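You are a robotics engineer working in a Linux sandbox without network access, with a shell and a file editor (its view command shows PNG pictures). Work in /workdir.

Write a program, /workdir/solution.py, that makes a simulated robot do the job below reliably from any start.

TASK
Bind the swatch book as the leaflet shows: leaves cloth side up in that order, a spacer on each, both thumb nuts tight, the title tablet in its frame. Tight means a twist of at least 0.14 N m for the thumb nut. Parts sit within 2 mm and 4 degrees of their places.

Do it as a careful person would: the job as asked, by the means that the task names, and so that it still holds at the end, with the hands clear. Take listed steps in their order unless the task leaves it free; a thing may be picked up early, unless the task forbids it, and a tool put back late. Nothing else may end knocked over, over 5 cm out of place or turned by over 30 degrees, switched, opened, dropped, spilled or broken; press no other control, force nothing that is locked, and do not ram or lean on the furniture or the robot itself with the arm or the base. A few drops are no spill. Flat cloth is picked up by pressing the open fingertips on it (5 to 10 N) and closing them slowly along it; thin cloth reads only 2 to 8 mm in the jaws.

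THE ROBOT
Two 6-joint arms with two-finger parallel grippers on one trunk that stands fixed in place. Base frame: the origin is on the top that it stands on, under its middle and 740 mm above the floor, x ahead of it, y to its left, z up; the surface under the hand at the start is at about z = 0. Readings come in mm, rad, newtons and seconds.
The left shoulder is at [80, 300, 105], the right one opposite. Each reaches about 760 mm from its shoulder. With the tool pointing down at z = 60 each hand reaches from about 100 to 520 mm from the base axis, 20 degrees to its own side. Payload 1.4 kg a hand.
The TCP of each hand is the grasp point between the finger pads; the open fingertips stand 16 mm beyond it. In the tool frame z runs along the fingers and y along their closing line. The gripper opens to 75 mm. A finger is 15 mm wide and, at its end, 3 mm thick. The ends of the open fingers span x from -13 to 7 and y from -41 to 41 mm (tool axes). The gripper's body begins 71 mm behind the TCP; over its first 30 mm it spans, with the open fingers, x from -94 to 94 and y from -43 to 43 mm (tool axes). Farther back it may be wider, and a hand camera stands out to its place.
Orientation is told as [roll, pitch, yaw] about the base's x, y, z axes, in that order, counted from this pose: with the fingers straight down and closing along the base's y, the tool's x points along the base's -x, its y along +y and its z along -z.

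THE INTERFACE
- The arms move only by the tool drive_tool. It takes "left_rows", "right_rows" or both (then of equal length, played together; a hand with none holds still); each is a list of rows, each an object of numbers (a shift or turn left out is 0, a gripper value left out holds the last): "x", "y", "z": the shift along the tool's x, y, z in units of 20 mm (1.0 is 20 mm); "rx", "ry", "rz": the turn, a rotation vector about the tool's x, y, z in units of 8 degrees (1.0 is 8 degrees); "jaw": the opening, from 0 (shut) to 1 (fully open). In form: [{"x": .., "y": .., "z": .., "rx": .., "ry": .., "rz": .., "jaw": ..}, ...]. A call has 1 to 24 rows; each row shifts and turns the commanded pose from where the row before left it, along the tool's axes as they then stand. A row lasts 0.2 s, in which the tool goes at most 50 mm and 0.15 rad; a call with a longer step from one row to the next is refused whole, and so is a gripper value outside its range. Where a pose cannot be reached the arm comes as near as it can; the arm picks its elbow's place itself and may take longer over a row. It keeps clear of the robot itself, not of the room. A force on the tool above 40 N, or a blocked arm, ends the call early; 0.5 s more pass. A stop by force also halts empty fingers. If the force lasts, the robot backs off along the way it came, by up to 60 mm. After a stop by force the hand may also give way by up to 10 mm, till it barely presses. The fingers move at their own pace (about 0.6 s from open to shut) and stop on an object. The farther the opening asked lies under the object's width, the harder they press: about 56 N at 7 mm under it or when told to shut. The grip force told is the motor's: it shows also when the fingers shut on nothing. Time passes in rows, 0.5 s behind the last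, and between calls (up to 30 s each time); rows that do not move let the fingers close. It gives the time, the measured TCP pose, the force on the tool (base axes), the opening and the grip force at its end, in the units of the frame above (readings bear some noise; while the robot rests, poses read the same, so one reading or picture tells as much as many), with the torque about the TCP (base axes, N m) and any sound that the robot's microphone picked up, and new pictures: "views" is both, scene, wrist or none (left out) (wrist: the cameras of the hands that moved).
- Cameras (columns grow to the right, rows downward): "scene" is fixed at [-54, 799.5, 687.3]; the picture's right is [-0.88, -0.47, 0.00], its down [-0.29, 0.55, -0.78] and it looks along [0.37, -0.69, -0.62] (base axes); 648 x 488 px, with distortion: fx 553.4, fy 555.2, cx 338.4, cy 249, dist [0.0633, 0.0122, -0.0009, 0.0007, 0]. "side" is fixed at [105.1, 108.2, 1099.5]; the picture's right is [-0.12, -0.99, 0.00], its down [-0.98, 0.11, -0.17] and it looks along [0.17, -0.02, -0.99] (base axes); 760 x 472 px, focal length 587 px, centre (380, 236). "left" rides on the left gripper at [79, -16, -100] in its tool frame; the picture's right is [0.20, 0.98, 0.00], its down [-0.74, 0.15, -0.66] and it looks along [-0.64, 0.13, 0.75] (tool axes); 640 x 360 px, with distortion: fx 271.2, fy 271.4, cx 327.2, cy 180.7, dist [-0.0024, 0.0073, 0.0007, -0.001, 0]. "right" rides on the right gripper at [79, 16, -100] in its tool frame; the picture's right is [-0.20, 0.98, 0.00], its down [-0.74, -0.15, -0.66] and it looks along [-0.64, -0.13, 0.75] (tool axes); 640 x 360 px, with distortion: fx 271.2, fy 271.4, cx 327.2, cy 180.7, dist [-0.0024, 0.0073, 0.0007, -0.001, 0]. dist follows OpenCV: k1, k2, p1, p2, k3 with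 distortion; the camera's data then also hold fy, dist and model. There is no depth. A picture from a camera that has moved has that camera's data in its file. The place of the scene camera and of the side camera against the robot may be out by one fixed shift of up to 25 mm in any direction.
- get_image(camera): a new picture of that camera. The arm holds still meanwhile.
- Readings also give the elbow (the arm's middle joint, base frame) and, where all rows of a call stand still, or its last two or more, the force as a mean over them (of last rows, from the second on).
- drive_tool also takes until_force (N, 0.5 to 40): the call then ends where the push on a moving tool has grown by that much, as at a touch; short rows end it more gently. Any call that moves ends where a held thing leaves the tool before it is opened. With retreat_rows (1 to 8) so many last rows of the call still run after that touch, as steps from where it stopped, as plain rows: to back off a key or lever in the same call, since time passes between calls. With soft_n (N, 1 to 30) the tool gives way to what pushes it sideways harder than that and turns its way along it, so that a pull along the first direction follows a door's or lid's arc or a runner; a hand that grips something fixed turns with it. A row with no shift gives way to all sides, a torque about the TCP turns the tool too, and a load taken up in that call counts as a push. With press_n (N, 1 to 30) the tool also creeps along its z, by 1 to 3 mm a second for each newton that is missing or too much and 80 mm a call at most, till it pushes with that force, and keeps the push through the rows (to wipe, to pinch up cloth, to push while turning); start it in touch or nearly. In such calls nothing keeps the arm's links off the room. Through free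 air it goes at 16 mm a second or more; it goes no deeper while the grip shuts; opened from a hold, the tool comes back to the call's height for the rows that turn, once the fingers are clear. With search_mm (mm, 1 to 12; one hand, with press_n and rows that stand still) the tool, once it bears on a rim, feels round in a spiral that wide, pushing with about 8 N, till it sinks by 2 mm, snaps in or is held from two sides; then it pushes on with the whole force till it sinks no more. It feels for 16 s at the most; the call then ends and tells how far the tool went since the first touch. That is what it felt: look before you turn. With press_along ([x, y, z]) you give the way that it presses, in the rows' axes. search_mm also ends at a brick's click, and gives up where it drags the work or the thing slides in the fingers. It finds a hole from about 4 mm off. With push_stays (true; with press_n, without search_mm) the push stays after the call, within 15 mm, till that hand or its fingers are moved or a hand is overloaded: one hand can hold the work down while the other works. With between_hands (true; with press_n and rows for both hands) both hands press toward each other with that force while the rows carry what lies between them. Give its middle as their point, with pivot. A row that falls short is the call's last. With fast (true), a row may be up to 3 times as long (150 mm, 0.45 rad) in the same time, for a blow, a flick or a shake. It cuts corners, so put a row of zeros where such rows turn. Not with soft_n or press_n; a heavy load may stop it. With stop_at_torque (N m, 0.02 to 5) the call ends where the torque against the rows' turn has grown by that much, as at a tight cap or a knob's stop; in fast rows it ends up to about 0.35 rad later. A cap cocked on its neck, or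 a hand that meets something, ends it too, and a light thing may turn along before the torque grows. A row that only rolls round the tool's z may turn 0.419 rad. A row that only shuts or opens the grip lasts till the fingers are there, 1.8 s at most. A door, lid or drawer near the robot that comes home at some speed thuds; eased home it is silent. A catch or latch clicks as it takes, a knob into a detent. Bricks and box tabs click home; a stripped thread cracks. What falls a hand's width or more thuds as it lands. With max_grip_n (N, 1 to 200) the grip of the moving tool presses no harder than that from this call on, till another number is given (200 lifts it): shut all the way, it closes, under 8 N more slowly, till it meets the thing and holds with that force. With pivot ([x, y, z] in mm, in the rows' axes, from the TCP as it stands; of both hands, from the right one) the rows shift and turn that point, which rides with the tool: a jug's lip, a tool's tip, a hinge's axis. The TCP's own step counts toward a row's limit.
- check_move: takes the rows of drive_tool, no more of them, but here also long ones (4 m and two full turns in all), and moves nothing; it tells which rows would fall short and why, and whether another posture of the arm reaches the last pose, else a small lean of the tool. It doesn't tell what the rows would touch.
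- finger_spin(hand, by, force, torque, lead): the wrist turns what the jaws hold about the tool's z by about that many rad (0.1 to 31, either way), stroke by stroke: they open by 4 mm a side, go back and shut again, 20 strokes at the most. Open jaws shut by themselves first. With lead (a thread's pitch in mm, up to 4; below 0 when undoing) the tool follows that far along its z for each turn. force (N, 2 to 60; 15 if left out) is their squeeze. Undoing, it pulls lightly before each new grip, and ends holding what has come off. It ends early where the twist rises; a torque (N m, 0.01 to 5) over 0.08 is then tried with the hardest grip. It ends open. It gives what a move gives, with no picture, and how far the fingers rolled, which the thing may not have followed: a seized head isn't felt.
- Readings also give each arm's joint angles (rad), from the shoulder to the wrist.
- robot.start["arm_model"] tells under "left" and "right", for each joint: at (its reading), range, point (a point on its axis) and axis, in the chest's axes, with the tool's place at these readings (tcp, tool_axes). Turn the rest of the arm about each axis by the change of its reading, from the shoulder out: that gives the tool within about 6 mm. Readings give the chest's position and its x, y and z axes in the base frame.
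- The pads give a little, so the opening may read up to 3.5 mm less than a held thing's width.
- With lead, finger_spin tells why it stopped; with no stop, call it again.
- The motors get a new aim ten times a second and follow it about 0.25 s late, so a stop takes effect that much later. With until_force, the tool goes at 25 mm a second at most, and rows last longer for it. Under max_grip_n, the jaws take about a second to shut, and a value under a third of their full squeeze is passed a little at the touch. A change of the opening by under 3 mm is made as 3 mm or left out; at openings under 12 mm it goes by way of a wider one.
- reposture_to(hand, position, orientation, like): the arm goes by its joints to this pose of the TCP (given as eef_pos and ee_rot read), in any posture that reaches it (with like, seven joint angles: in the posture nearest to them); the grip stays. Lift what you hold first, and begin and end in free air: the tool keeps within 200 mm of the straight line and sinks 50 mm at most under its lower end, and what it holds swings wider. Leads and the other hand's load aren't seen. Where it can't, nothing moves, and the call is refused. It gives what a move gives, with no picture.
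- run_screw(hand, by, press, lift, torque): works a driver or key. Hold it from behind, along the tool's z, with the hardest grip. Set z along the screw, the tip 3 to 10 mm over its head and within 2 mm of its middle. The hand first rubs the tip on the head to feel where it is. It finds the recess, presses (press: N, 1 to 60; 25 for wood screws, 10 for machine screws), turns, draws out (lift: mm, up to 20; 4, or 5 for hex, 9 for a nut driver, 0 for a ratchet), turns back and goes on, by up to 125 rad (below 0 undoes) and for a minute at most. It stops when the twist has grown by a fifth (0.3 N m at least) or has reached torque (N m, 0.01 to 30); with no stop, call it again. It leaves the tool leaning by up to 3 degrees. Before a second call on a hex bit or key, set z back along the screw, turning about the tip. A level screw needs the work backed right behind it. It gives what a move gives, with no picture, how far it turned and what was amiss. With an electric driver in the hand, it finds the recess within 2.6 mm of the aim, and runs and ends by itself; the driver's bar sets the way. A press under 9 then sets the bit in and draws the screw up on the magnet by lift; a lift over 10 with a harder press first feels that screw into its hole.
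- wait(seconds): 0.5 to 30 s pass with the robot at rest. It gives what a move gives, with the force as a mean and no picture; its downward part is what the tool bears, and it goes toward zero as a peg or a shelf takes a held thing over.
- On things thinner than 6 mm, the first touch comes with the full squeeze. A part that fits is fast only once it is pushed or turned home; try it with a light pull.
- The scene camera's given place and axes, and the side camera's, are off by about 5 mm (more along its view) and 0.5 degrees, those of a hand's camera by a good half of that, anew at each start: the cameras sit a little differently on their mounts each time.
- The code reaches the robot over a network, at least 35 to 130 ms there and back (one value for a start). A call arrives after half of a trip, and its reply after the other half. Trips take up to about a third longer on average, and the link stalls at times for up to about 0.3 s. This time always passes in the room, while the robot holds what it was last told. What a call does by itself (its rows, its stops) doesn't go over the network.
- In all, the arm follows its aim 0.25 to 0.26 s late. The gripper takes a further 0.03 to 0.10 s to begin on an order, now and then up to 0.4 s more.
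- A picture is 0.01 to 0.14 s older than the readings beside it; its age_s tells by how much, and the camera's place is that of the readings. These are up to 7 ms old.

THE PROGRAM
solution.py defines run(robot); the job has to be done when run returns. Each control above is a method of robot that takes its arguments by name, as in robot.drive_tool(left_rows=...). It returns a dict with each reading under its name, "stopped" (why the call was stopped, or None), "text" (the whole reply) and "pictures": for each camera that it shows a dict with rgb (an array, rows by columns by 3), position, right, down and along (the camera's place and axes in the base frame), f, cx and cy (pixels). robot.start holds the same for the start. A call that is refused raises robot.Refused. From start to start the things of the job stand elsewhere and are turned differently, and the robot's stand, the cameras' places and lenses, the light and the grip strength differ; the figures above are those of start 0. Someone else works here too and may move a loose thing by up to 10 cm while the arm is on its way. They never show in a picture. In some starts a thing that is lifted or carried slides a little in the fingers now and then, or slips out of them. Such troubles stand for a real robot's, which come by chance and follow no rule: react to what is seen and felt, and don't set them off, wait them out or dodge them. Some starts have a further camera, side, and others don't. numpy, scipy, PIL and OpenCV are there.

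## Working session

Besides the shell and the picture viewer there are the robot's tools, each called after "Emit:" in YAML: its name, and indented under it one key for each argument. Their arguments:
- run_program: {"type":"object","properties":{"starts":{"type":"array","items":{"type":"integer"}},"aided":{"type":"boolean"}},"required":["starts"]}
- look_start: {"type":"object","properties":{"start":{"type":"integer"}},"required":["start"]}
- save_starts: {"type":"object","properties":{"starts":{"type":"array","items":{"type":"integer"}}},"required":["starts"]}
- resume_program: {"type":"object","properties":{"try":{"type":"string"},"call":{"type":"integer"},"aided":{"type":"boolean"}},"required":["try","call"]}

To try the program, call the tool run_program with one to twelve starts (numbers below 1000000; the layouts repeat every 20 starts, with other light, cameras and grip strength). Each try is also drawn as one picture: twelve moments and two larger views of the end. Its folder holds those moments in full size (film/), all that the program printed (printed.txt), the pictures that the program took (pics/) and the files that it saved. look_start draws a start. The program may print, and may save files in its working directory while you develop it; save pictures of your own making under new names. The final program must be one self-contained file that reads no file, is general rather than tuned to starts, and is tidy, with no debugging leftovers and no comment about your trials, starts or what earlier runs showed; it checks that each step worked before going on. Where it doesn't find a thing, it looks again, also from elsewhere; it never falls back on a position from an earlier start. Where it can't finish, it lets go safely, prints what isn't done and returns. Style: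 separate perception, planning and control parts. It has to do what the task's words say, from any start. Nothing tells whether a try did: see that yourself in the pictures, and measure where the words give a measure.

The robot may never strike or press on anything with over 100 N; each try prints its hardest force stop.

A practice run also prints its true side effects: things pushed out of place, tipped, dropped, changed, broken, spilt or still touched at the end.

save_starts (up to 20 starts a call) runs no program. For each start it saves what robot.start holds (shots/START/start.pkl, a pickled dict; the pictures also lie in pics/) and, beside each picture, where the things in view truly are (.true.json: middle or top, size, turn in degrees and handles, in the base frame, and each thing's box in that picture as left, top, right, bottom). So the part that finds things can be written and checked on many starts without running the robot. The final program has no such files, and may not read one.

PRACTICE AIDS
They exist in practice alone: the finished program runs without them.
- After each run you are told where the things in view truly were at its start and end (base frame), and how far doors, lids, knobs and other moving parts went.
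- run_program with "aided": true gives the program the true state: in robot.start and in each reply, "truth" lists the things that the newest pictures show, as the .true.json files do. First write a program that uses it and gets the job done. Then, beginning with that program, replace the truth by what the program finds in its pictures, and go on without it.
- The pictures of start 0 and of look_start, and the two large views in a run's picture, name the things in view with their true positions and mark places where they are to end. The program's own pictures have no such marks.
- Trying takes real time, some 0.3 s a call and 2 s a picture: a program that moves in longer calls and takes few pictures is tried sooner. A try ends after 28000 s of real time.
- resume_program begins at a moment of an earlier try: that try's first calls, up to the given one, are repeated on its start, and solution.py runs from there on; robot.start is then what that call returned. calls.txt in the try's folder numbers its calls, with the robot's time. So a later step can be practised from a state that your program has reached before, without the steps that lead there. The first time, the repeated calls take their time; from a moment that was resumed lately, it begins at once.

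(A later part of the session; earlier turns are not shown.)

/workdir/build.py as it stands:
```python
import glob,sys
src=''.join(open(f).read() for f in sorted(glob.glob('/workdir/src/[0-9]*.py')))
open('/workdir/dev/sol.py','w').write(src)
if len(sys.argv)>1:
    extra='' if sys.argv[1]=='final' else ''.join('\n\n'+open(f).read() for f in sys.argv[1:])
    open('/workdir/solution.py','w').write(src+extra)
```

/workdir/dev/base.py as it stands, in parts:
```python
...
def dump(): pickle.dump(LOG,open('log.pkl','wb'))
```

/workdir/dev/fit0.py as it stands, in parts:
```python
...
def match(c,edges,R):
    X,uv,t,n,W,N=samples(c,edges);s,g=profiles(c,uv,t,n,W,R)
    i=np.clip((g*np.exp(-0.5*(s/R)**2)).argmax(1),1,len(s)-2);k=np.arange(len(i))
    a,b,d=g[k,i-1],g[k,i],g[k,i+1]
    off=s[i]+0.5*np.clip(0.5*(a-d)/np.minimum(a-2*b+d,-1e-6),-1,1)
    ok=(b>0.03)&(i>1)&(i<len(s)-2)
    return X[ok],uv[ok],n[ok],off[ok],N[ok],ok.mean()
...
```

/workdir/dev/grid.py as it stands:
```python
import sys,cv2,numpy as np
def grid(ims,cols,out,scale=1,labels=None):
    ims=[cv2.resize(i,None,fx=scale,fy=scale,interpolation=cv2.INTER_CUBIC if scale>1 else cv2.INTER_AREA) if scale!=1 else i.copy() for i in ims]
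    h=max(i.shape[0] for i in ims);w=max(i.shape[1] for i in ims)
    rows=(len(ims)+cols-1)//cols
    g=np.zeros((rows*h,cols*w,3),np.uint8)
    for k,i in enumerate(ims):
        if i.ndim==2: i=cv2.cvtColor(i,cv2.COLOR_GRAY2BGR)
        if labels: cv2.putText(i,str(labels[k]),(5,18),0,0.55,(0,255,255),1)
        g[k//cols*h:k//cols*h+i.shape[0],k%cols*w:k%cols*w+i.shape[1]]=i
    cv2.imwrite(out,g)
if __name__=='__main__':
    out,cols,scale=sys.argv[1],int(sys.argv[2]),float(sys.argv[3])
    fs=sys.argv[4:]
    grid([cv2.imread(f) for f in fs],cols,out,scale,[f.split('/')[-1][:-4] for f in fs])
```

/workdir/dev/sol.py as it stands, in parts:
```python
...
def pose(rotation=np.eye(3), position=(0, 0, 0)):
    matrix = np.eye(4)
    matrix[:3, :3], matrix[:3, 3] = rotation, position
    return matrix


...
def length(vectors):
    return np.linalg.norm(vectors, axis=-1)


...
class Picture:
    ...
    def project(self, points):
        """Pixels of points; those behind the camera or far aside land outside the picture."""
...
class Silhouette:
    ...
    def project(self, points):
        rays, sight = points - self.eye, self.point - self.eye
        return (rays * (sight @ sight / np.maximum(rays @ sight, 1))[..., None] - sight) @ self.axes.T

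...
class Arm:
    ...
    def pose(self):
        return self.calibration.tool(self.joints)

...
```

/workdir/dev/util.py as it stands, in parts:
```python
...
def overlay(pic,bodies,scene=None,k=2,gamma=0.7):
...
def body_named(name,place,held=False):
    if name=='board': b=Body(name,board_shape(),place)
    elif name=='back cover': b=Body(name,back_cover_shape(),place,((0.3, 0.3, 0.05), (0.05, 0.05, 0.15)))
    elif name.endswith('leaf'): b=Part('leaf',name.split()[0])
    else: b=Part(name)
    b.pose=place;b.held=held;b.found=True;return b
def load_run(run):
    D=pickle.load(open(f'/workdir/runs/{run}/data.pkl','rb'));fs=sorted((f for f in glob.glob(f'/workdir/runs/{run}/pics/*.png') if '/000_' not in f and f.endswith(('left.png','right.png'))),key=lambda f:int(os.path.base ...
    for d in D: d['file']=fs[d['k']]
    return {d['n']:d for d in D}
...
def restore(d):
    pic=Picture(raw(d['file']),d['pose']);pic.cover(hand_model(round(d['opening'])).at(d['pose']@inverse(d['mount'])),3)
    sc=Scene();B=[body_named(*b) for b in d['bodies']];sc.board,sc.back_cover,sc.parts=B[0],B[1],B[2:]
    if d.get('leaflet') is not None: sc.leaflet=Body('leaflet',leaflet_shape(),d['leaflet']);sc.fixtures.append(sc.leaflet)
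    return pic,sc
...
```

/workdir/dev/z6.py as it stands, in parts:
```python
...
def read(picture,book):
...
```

```bash
cd /workdir/dev && cat > z9.py <<'EOF'
import sys,re,glob,numpy as np,collections
def nums(l,k=0): return [float(x) for x in re.findall(r'\[(.*?)\]',l)[k].replace(',',' ').split()]
S=collections.defaultdict(list)
for d in sorted(sum((glob.glob('/workdir/runs/%s_*'%a) for a in sys.argv[1:]),[])):
    try: L=open(d+'/log.txt').read().split('\n')
    except: continue
    r=d[-12:-9]+'_'+d[-3:];mode=None;kind=None;presses=0
    S['find_book calls'].append((sum('find_book' in l for l in L),r))
    for l in L:
        m=re.match(r'\d+ == (\w+) (\w+) (.*?) t ',l)
        if m:
            if presses: S['presses '+kind].append((presses,r))
            mode,kind=m.group(1),m.group(3).split()[-1];goal=nums(l);presses=0
        if '#### next' in l: mode=None
        if 'PRESS' in l: presses+=1
        if l.startswith("The leaflet's"): S['survey pictures'].append((last,r))
        if 'find_parts' in l: last=int(l.split()[1])
        m=re.match(r' +measure (.*?) ([\d.]+) \[',l)
        if m:
            k=m.group(1).split()[-1] if m.group(1)!='back cover' else 'back'
            S['support %s %s'%(mode,k)].append((float(m.group(2)),r))
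            if k!='back' and mode in('pick','put_down','thread'): S['moved %s %s'%(mode,k)].append((np.linalg.norm(nums(l,1)[:3]),r))
            if mode=='thread' and k!='back': S['hang '+k].append((nums(l)[2]-goal[2],r))
        m=re.match(r' +load (-?[\d.]+)',l)
        if m: S['load '+kind].append((float(m.group(1)),r))
        m=re.match(r' +jaws \d+ ([\d.]+)',l)
        if m and mode in('pick','screw'): S['jaws %s %s'%(mode,kind)].append((float(m.group(1)),r))
        m=re.match(r'  look .* n(\d+) ([\d.]+) ',l)
        if m and int(m.group(1))>100: S['look share'].append((float(m.group(2)),r))
        m=re.match(r' +home_in \d+ tries (\d+)',l)
        if m: S['home tries'].append((int(m.group(1)),r))
for k in sorted(S):
    v=sorted(S[k]);print('%-26s n%-5d low'%(k,len(v)),' '.join('%.2f(%s)'%a for a in v[:2]),'p5 %.2f med %.2f p95 %.2f'%tuple(np.percentile([a for a,_ in v],[5,50,95])),'high',' '.join('%.2f(%s)'%a for a in v[-2:]))
EOF
python z9.py 046 048 049 050
```

```text
find_book calls            n39    low 2.00(046_300) 2.00(046_301) p5 2.00 med 2.00 p95 3.00 high 3.00(049_502) 3.00(050_515)
hang cover                 n38    low -1.00(046_301) -0.70(049_504) p5 -0.61 med 0.10 p95 0.73 high 0.90(050_511) 1.30(046_308)
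hang leaf                  n190   low -0.50(050_530) -0.30(049_506) p5 -0.10 med 0.40 p95 0.90 high 1.00(050_517) 1.10(049_508)
hang spacer                n190   low -1.00(046_305) -1.00(049_505) p5 -0.65 med -0.10 p95 0.90 high 1.40(049_509) 1.40(050_514)
home tries                 n755   low 4.00(046_300) 4.00(046_300) p5 4.00 med 4.00 p95 4.00 high 27.00(046_311) 27.00(050_512)
jaws pick cover            n76    low 54.90(046_310) 54.90(048_314) p5 54.98 med 55.20 p95 55.40 high 55.50(048_316) 55.60(050_517)
jaws pick leaf             n275   low 52.80(046_301) 52.80(046_307) p5 52.80 med 53.10 p95 53.30 high 53.40(048_316) 53.40(049_508)
jaws pick nut              n109   low 20.50(046_304) 20.50(046_309) p5 20.60 med 20.80 p95 21.10 high 21.10(050_523) 21.20(050_511)
jaws pick spacer           n266   low 52.80(046_301) 52.80(046_301) p5 52.80 med 53.05 p95 53.30 high 53.40(049_502) 53.40(049_502)
jaws pick tablet           n40    low 20.70(050_519) 20.80(048_441) p5 20.80 med 21.10 p95 21.43 high 25.80(048_314) 25.80(048_314)
jaws screw nut             n836   low 20.10(049_503) 20.20(049_504) p5 20.70 med 21.00 p95 21.30 high 21.40(050_513) 21.40(050_523)
load cover                 n240   low 0.57(046_305) 0.60(049_505) p5 0.69 med 0.79 p95 0.88 high 0.89(049_508) 0.91(049_505)
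load leaf                  n944   low 0.69(049_508) 0.70(049_502) p5 0.75 med 0.86 p95 0.99 high 1.00(050_523) 1.00(050_530)
load nut                   n551   low -0.15(048_316) -0.14(046_306) p5 -0.01 med 0.49 p95 0.96 high 0.98(049_502) 0.99(049_316)
load spacer                n943   low 0.53(049_508) 0.54(046_300) p5 0.70 med 0.91 p95 0.98 high 1.00(049_509) 1.00(050_512)
load tablet                n152   low 0.77(048_441) 0.87(050_519) p5 0.96 med 1.00 p95 1.00 high 1.00(050_530) 1.00(050_530)
look share                 n6581  low 0.27(048_314) 0.45(050_516) p5 0.71 med 0.84 p95 0.94 high 1.00(050_519) 1.00(050_523)
moved pick cover           n152   low 0.00(046_306) 0.00(046_307) p5 0.10 med 0.45 p95 1.34 high 2.75(049_506) 3.24(050_519)
moved pick leaf            n550   low 0.00(046_302) 0.00(046_306) p5 0.00 med 0.40 p95 1.25 high 2.02(050_518) 2.26(049_506)
moved pick nut             n224   low 0.00(046_300) 0.00(046_301) p5 0.10 med 0.32 p95 1.29 high 3.50(049_507) 14.46(046_311)
moved pick spacer          n535   low 0.00(046_302) 0.00(046_302) p5 0.00 med 0.28 p95 1.02 high 2.21(048_314) 2.22(046_311)
moved pick tablet          n80    low 0.00(049_316) 0.10(048_316) p5 0.10 med 0.47 p95 1.21 high 1.63(050_519) 1.80(048_314)
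moved put_down cover       n36    low 0.10(049_504) 0.14(046_310) p5 0.14 med 0.70 p95 1.59 high 1.65(048_314) 3.85(049_506)
moved put_down leaf        n80    low 0.00(048_314) 0.00(048_314) p5 0.22 med 0.94 p95 2.23 high 9.59(048_314) 10.76(048_314)
moved put_down spacer      n76    low 0.10(049_510) 0.10(050_518) p5 0.27 med 0.84 p95 1.84 high 2.18(046_302) 2.22(049_502)
moved thread cover         n38    low 0.30(049_502) 0.30(049_506) p5 0.36 med 0.71 p95 1.52 high 1.52(049_316) 1.88(046_311)
moved thread leaf          n190   low 0.00(050_518) 0.14(049_506) p5 0.36 med 0.73 p95 1.21 high 1.45(049_504) 1.50(050_516)
moved thread spacer        n190   low 0.14(049_316) 0.14(049_505) p5 0.24 med 0.71 p95 1.37 high 1.78(046_304) 2.78(046_305)
presses cover              n38    low 1.00(046_301) 1.00(046_302) p5 1.00 med 1.00 p95 2.00 high 2.00(050_523) 2.00(050_530)
presses leaf               n190   low 1.00(046_300) 1.00(046_300) p5 1.00 med 1.00 p95 2.00 high 3.00(050_516) 4.00(046_301)
presses nut                n77    low 2.00(046_300) 2.00(046_300) p5 2.00 med 2.00 p95 4.00 high 5.00(048_316) 9.00(049_316)
presses spacer             n190   low 1.00(046_300) 1.00(046_300) p5 1.00 med 1.00 p95 2.00 high 3.00(049_502) 3.00(050_512)
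support pick cover         n152   low 0.58(046_302) 0.58(050_515) p5 0.65 med 0.80 p95 0.89 high 0.92(049_500) 0.92(050_512)
support pick leaf          n550   low 0.56(048_314) 0.64(048_314) p5 0.76 med 0.89 p95 0.99 high 1.00(048_314) 1.00(050_512)
support pick nut           n224   low 0.00(046_306) 0.00(050_516) p5 0.83 med 0.93 p95 0.96 high 0.96(050_515) 0.96(050_516)
support pick spacer        n535   low 0.08(048_314) 0.12(048_314) p5 0.69 med 0.94 p95 1.00 high 1.00(050_530) 1.00(050_530)
support pick tablet        n80    low 0.85(048_441) 0.87(049_503) p5 0.88 med 1.00 p95 1.00 high 1.00(050_530) 1.00(050_530)
support put_down cover     n36    low 0.57(046_305) 0.58(049_506) p5 0.59 med 0.76 p95 0.82 high 0.83(049_500) 0.83(049_501)
support put_down leaf      n80    low 0.45(048_314) 0.45(048_314) p5 0.74 med 0.89 p95 0.99 high 1.00(048_316) 1.00(050_512)
support put_down spacer    n76    low 0.71(049_503) 0.72(049_502) p5 0.77 med 0.83 p95 0.96 high 0.97(050_519) 0.98(046_310)
support seat cover         n76    low 0.70(046_300) 0.71(049_504) p5 0.73 med 0.81 p95 0.87 high 0.89(046_311) 0.89(050_519)
support seat tablet        n43    low 0.55(046_304) 0.59(046_303) p5 0.60 med 0.88 p95 0.98 high 0.99(046_300) 0.99(049_508)
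support thread back        n418   low 0.00(046_305) 0.00(050_514) p5 0.38 med 0.76 p95 0.91 high 0.98(049_501) 0.98(049_506)
support thread cover       n38    low 0.66(046_303) 0.69(046_308) p5 0.70 med 0.82 p95 0.86 high 0.87(050_515) 0.89(048_316)
support thread leaf        n190   low 0.73(046_301) 0.80(049_501) p5 0.87 med 0.95 p95 0.99 high 1.00(048_314) 1.00(050_517)
support thread spacer      n190   low 0.55(050_517) 0.58(046_305) p5 0.69 med 0.93 p95 1.00 high 1.00(050_523) 1.00(050_530)
survey pictures            n38    low 11.00(046_309) 11.00(050_518) p5 13.55 med 14.00 p95 17.45 high 20.00(050_515) 26.00(050_512)
```

```bash
cd /workdir/dev && cat > z10.py <<'EOF'
from util import *
import re
C=[]
for d in sorted(sum((glob.glob('/workdir/runs/%s_*'%a) for a in ('046','049','050')),[])):
    L=open(d+'/log.txt').read().split('\n');run=d.split('/')[-1]
    for l in L:
        m=re.match(r'\d+ == (\w+) (\w+) (.*?) t ',l)
        if m: mode,name=m.group(1),m.group(3)
        m=re.match(r'  look (\d+)',l)
        if m: n=int(m.group(1))
        m=re.match(r' +measure (.*?) ([\d.]+) \[(.*?)\]',l)
        if m and m.group(1) not in('back cover','nut') and 0.2<float(m.group(2))<0.62: C.append((float(m.group(2)),run,n,mode,m.group(1),False,m.group(3)))
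        m=re.match(r' +load ([\d.]+) \[(.*?)\]',l)
        if m and name!='nut' and float(m.group(1))<0.62: C.append((float(m.group(1)),run,n,mode,name,True,m.group(2)))
C.sort()
for c in C: print(*c[:6])
pickle.dump(C,open('lows.pkl','wb'))
ims=[];lab=[]
for s,run,n,mode,name,held,p in C[:12]:
    pic,sc=restore(load_run(run)[n]);p=np.array([float(x) for x in p.split()])
    place=pose(Rotation.from_euler('xyz',p[3:],degrees=True).as_matrix(),p[:3])
    B=[b for b in sc.parts if b.name==name]
    if not B: B=[body_named(name,place)];sc.parts+=B
    b=min(B,key=lambda b:length(b.position-p[:3]));b.pose=place
    im=overlay(pic,[b],sc.bodies,k=2);c=(pic.project(b.centre)*2).astype(int)
    im=cv2.copyMakeBorder(im,400,400,400,400,cv2.BORDER_CONSTANT)
    ims.append(im[c[1]+400-190:c[1]+400+190,c[0]+400-200:c[0]+400+200]);lab.append('%s %d %s %.2f'%(run[-3:],n,mode,s))
grid(ims,4,'/workdir/v/low.png',1,lab)
EOF
python z10.py
```

```text
0.49 046_start302 399 pick spacer False
0.53 049_start508 348 thread spacer True
0.54 046_start300 355 thread spacer True
0.54 046_start300 364 thread spacer True
0.54 046_start302 399 pick spacer False
0.54 046_start308 354 thread spacer True
0.55 046_start304 942 seat tablet False
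0.55 046_start308 351 pick spacer True
0.55 050_start517 274 thread spacer False
0.56 049_start500 334 thread spacer True
0.57 046_start305 363 thread spacer True
0.57 046_start305 511 put_down front cover True
0.57 046_start305 516 put_down front cover False
0.57 049_start505 364 thread spacer True
0.58 046_start302 348 thread spacer True
0.58 046_start302 451 pick front cover False
0.58 046_start305 140 thread spacer False
0.58 049_start502 401 pick spacer False
0.58 049_start506 457 put_down front cover False
0.58 050_start515 475 pick front cover False
0.59 046_start300 352 pick spacer True
0.59 046_start303 951 seat tablet False
0.59 049_start506 70 put_down red leaf False
0.59 050_start515 369 thread spacer True
0.6 046_start304 903 seat tablet False
0.6 046_start305 379 thread spacer True
0.6 046_start305 390 thread spacer False
0.6 049_start505 483 put_down front cover True
0.6 049_start505 489 put_down front cover False
0.6 049_start508 351 thread spacer True
0.61 046_start300 358 thread spacer True
0.61 046_start302 262 pick spacer True
0.61 046_start305 527 pick front cover False
0.61 046_start308 357 thread spacer True
0.61 049_start500 337 thread spacer True
0.61 049_start505 367 thread spacer True
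0.61 049_start505 499 pick front cover False
0.61 049_start505 505 pick front cover True
0.61 049_start508 134 thread spacer False
0.61 050_start515 473 pick front cover False
```

View /workdir/v/low.png

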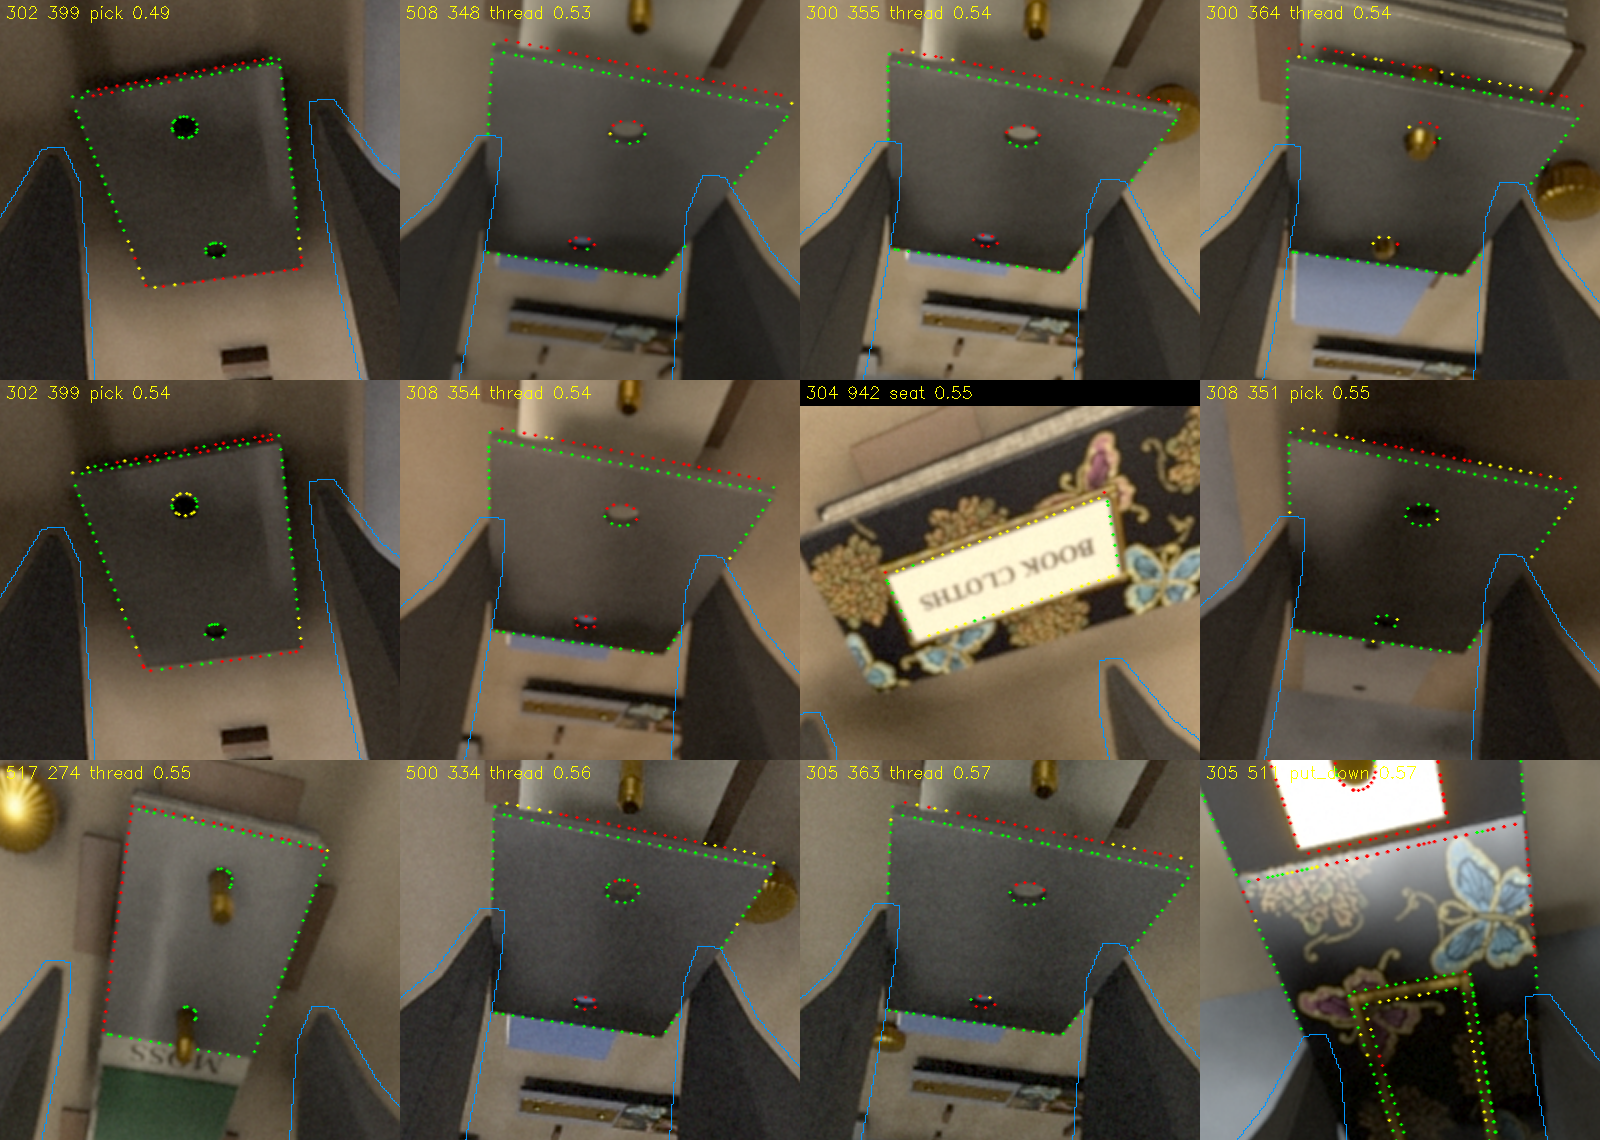

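```bash
cd /workdir/dev && python - <<'EOF'
import glob,re
out=[]
for d in sorted(glob.glob('/workdir/runs/0[345]*')):
    try: L=open(d+'/log.txt').read().split('\n')
    except: continue
    v=[];name=None
    for l in L:
        m=re.match(r'\d+ == (\w+) (\w+) (.*?) t ',l)
        if m: mode,name=m.group(1),m.group(3)
        m=re.match(r' +measure front cover ([\d.]+)',l)
        if m: v.append(float(m.group(1)))
        m=re.match(r' +load ([\d.]+)',l)
        if m and name=='front cover': v.append(float(m.group(1)))
    if len(v)>8: out.append((min(v),d[-12:],sorted(v)[:5]))
out.sort();print(len(out))
for o in out[:22]: print(o)
EOF
grep -n -B3 -A22 "tipped" ../runs/050_start513/log.txt | cut -c1-170 | head -60;  grep -n -B8 -A12 "not where" ../runs/050_start516/log.txt | cut -c1-170
```

```text
64
(0.36, '042_start210', [0.36, 0.53, 0.58, 0.69, 0.73])
(0.53, '033_start115', [0.53, 0.57, 0.61, 0.68, 0.69])
(0.57, '046_start305', [0.57, 0.57, 0.61, 0.63, 0.64])
(0.58, '046_start302', [0.58, 0.63, 0.65, 0.69, 0.71])
(0.58, '049_start506', [0.58, 0.68, 0.72, 0.74, 0.75])
(0.58, '050_start515', [0.58, 0.61, 0.65, 0.67, 0.71])
(0.6, '033_start111', [0.6, 0.62, 0.7, 0.71, 0.71])
(0.6, '042_start202', [0.6, 0.64, 0.64, 0.67, 0.7])
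(0.6, '042_start205', [0.6, 0.64, 0.68, 0.75, 0.76])
(0.6, '048_start314', [0.6, 0.68, 0.69, 0.69, 0.71])
(0.6, '049_start505', [0.6, 0.6, 0.61, 0.61, 0.65])
(0.62, '050_start519', [0.62, 0.62, 0.78, 0.8, 0.8])
(0.63, '042_start209', [0.63, 0.69, 0.72, 0.73, 0.75])
(0.63, '046_start304', [0.63, 0.65, 0.66, 0.72, 0.73])
(0.63, '050_start518', [0.63, 0.72, 0.72, 0.73, 0.75])
(0.64, '049_start502', [0.64, 0.65, 0.67, 0.69, 0.72])
(0.64, '050_start511', [0.64, 0.67, 0.73, 0.73, 0.75])
(0.65, '033_start101', [0.65, 0.72, 0.74, 0.75, 0.75])
(0.65, '033_start113', [0.65, 0.69, 0.7, 0.7, 0.71])
(0.66, '033_start106', [0.66, 0.66, 0.68, 0.69, 0.69])
(0.66, '046_start303', [0.66, 0.72, 0.75, 0.75, 0.75])
(0.66, '046_start307', [0.66, 0.68, 0.69, 0.77, 0.77])
480-      PRESS 735 nut (0.7, -0.2) [-0.9 -0.9 -1.  -0.1 -0.3 -0.1] tool xy [ 0.9 -0.7] []
481-  look 736 l [334.  75.  66.] innov [-0. -0. -0.  0.  0. -0.] n1132 0.86 t0.6 F [4.4, -4.4, 4.5]
482-      load -0.09 [332.8  75.7  49.   -0.1  -0.3 -37.4] dgrip [ 0. -0. -0.  0. -0. -0.] slide 0.0 
483:Trying again: the nut has tipped in the fingers.
484-737 == put_down left nut t 1049.1 [ 233.2   -0.6    6.    -0.2    0.2 -124.2] 
485-  look 741 l [232.  -1.  43.] innov [ 0.1  0.3 -1.7  0.3  0.2 -0.2] n393 0.83 t0.4 F [-0.5, -0.7, 0.6]
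486-      load 0.63 [ 233.1   -0.1   18.1   -0.2    0.2 -124.3] dgrip [ 0.  -0.   7.9  0.  -0.   0. ] slide 4.5 
487-745 #### next nut t 1059.9 cpu 113
488-  look 749 l [230.  39.  89.] innov [-1.1 -0.6 -1.4  0.1 -0.8 -0.2] n1074 0.88 t0.5 F [0.3, 0.8, -1.1]
489-  look 751 l [267.  26.  90.] innov [ 0.7  0.4 -0.2  0.3  0.1  0.2] n575 0.85 t0.3 F [-0.9, 2.1, 0.0]
490-  look 754 l [199.  20.  90.] innov [ 0.1  0.1 -0.4 -0.1  0.2 -0.4] n634 0.85 t0.3 F [2.7, -4.3, 1.2]
491-    FOUND nut [232.2  -2.8   6.    0.    0.    0. ] 
492-  find_parts 3 t0.4 missing [] hints []
493-754 == pick left nut t 1076.7 [232.2  -2.8   6.    0.    0.    0. ] tool [232.2  -2.8  26.5 180.    0.  180. ]
494-  look 758 l [232.  -3.  67.] innov [-0.3 -0.7 -1.1  0.3 -0.3 -0. ] n730 0.87 t0.3 F [-0.3, 0.6, 1.1]
495-      measure nut 0.95 [232.5  -2.5   6.    0.    0.    0. ] d [0.2 0.3 0.  0.  0.  0. ] 
496-  look 760 l [232.  -3.  42.] innov [ 0.1  0.1  0.   0.  -0.  -0. ] n675 0.86 t0.3 F [-1.0, -1.0, 0.6]
497-      measure nut 0.92 [232.5  -2.6   6.    0.    0.    0. ] d [ 0.1 -0.1  0.   0.   0.   0. ] 
498-      jaws 764 20.9 34.2
499-  look 766 l [234.  -2.  41.] innov [ 0.5 -0.1 -0.3  0.   0.   0. ] n546 0.92 t0.2 F [0.5, 0.0, -1.5]
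500-      load 0.94 [232.9  -2.4  20.9   0.3   0.2   0.3] dgrip [ 1.2 -0.3  0.9  0.  -0.  -0. ] slide 1.5 
501-766 == screw left nut t 1088.8 [334.   75.9  42.3   0.    0.  -36.5] 
502-  look 769 l [333.  73.  94.] innov [-1.3 -1.7  0.2  0.  -0.6 -0.1] n1150 0.83 t0.7 F [-7.4, 5.0, -3.4]
503-      load 0.93 [332.8  73.1  73.9  -0.   -0.8 -36.7] dgrip [-0.  0. -0.  0. -0. -0.] slide 0.0 
504-  look 772 l [334.  75.  73.] innov [-0.1 -0.7 -0.2  0.1 -0.  -0. ] n1144 0.86 t0.7 F [1.4, -1.7, -0.2]
505-      load 0.30 [333.7  75.9  52.5   0.3   0.4 -36.5] dgrip [ 0.  0. -0.  0. -0.  0.] slide 0.0 
461-  look 713 l [220.  41.  88.] innov [ 0.3  0.6 -0.9  0.3 -0.1  0. ] n1037 0.91 t0.5 F [-0.7, 1.1, 0.2]
462-  look 715 l [254.  23.  90.] innov [ 0.7  0.9 -0.4  0.3 -0.3  0.1] n531 0.89 t0.3 F [-1.3, 2.5, -1.6]
463-  look 718 l [188.  19.  89.] innov [-0.7  0.2  0.1  0.3  0.1 -0. ] n575 0.83 t0.3 F [1.2, -0.8, 1.7]
464-    FOUND nut [222.7  -1.1   6.    0.    0.    0. ] 
465-  find_parts 3 t0.6 missing [] hints []
466-718 == pick left nut t 1045.0 [222.7  -1.1   6.    0.    0.    0. ] tool [222.7  -1.1  26.5 180.    0.  180. ]
467-  look 722 l [223.   1.  68.] innov [-1.1  0.6 -0.7 -0.1 -0.2 -0.3] n709 0.76 t0.6 F [0.4, 0.7, 1.1] GONE nut
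468-      measure nut 0.00 [222.7  -1.1   6.    0.    0.    0. ] d [0. 0. 0. 0. 0. 0.] 
469:Trying again: the nut is not where it was.
470-723 #### next nut t 1050.8 cpu 118
471-  look 727 l [223.  39.  93.] innov [1.4 0.7 0.3 0.2 0.7 0.1] n972 0.94 t0.5 F [0.2, 0.5, -0.7]
472-  look 729 l [252.  23.  91.] innov [ 0.3  0.9 -0.6  0.2 -0.5  0.1] n537 0.87 t0.3 F [0.6, 1.1, -0.5]
473-  look 732 l [188.  18.  90.] innov [-1.5  0.5  0.1  0.2  0.1 -0.4] n575 0.83 t0.3 F [2.6, -4.4, 1.3]
474-    FOUND nut [241.5 -77.4   6.    0.    0.    0. ] 
475-  find_parts 3 t0.4 missing [] hints []
476-732 == pick left nut t 1067.7 [241.5 -77.4   6.    0.    0.    0. ] tool [241.5 -77.4  26.5 180.    0.  180. ]
477-  look 736 l [242. -78.  66.] innov [-0.1  0.9 -3.2  0.3 -0.2 -0. ] n1011 0.89 t0.5 F [3.2, -4.2, 1.8]
478-      measure nut 0.95 [241.6 -76.9   6.    0.    0.    0. ] d [0.1 0.5 0.  0.  0.  0. ] 
479-  look 738 l [242. -78.  42.] innov [-0.2  0.3 -0.1 -0.  -0.1 -0.1] n968 0.86 t0.4 F [0.2, -0.1, 0.1]
480-      measure nut 0.92 [241.7 -76.8   6.    0.    0.    0. ] d [0.1 0.  0.  0.  0.  0. ] 
481-      jaws 742 20.9 33.6
```

```bash
cd /workdir && python build.py final && wc solution.py && awk 'length>120' solution.py | wc -l && python -c "import ast,sys; ast.parse(open('solution.py').read()); print('ok')" && grep -n -i -E "open\(|imwrite|\.save\(|pickle|truth|debug|start [0-9]|run 0|trial" solution.py | head -20
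```

```text
  2176  12760 108931 solution.py
0
ok
756:        trial, fits = copy.copy(picture), []
758:            trial.pose = flat(*shift) @ picture.pose
759:            fits.append(self.fit_camera(trial, covariance + spread(np.eye(4), (10, 10, 0), (0, 0, 2))))
772:        trial = body.at(place)
773:        trial.slack = slack
774:        fit = Fit(pictures, np.eye(6) * 1e-10, [trial], [other for other in self.bodies if other is not body] + [trial])
775:        fit.search_body(trial)
777:        return fit.support[trial] * min(1.0, fit.count[trial] / 25), trial.pose
960:        fit = max(fits, key=lambda trial: min(trial.support.values()), default=None)
985:                trial, distance = alike[0].at(place), CLOSE if overlaps or name == "nut" else FAR
986:                views = [view for view in pictures if view.shows_well(trial, distance)]
988:                    hints.append((score * support * (0.5 if overlaps else 1), name, trial.centre))
990:                    place = self.locate(views, trial, 0.65 if overlaps else 0.55)
1048:        trials = []
1053:            trials.append((scatter, flat(*middle, heading(laid.mean(axis=0)))))
1054:        return min(trials, key=lambda trial: trial[0])
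1058:        level, trials = self.scene.level_under(nut, nut.pose), []
1066:                trial = nut.at(shifted(turned, np.mean(feet, axis=0) + UP * NUT_HEAD - head))
1067:                score = np.mean([silhouette.overlap(trial) for silhouette in silhouettes]) + 0.025 * (angle == 0)
1069:                    bore = np.mean([silhouette.is_dark_at(trial.position) for silhouette in silhouettes])
```

```bash
cd /workdir && cat > dev/unused.py <<'EOF'
import ast,re,collections
src=open('/workdir/solution.py').read()
t=ast.parse(src)
names=collections.Counter(re.findall(r'[A-Za-z_][A-Za-z_0-9]*',src))
for n in ast.walk(t):
    if isinstance(n,(ast.FunctionDef,ast.ClassDef)):
        if names[n.name]<2 and not n.name.startswith('__'): print('def',n.name,n.lineno)
for n in t.body:
    if isinstance(n,ast.Assign):
        for x in ast.walk(n):
            if isinstance(x,ast.Name) and isinstance(x.ctx,ast.Store) and names[x.id]<2: print('const',x.id,n.lineno)
    if isinstance(n,(ast.Import,ast.ImportFrom)):
        for a in n.names:
            k=(a.asname or a.name).split('.')[0]
            if names[k]<2: print('import',k)
for f in ast.walk(t):
    if isinstance(f,ast.FunctionDef):
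        st=set();ld=set()
        for x in ast.walk(f):
            if isinstance(x,ast.Name):
                (st if isinstance(x.ctx,ast.Store) else ld).add(x.id)
        u=[s for s in st-ld if not s.startswith('_')]
        if u: print('local',f.name,u)
        a=[a.arg for a in f.args.args if a.arg not in ld and a.arg not in('self','cls')]
        if a: print('arg',f.name,a)
import builtins
top=set(dir(builtins))
for n in t.body:
    if isinstance(n,(ast.FunctionDef,ast.ClassDef)): top.add(n.name)
    elif isinstance(n,(ast.Import,ast.ImportFrom)):
        for a in n.names: top.add((a.asname or a.name).split('.')[0])
    else:
        for x in ast.walk(n):
            if isinstance(x,ast.Name) and isinstance(x.ctx,ast.Store): top.add(x.id)
def chk(f):
    loc=set()
    for x in ast.walk(f):
        if isinstance(x,ast.Name) and isinstance(x.ctx,ast.Store): loc.add(x.id)
        if isinstance(x,ast.arg): loc.add(x.arg)
        if isinstance(x,(ast.FunctionDef,ast.ClassDef)): loc.add(x.name)
        if isinstance(x,ast.ExceptHandler) and x.name: loc.add(x.name)
    for x in ast.walk(f):
        if isinstance(x,ast.Name) and isinstance(x.ctx,ast.Load) and x.id not in loc and x.id not in top: print('undef',f.name,x.id,x.lineno)
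for n in t.body:
    if isinstance(n,ast.FunctionDef): chk(n)
    if isinstance(n,ast.ClassDef):
        for m in n.body:
            if isinstance(m,ast.FunctionDef): chk(m)
print('checked')
EOF
python dev/unused.py
```

```text
def run 2175
arg edges ['eye']
checked
```

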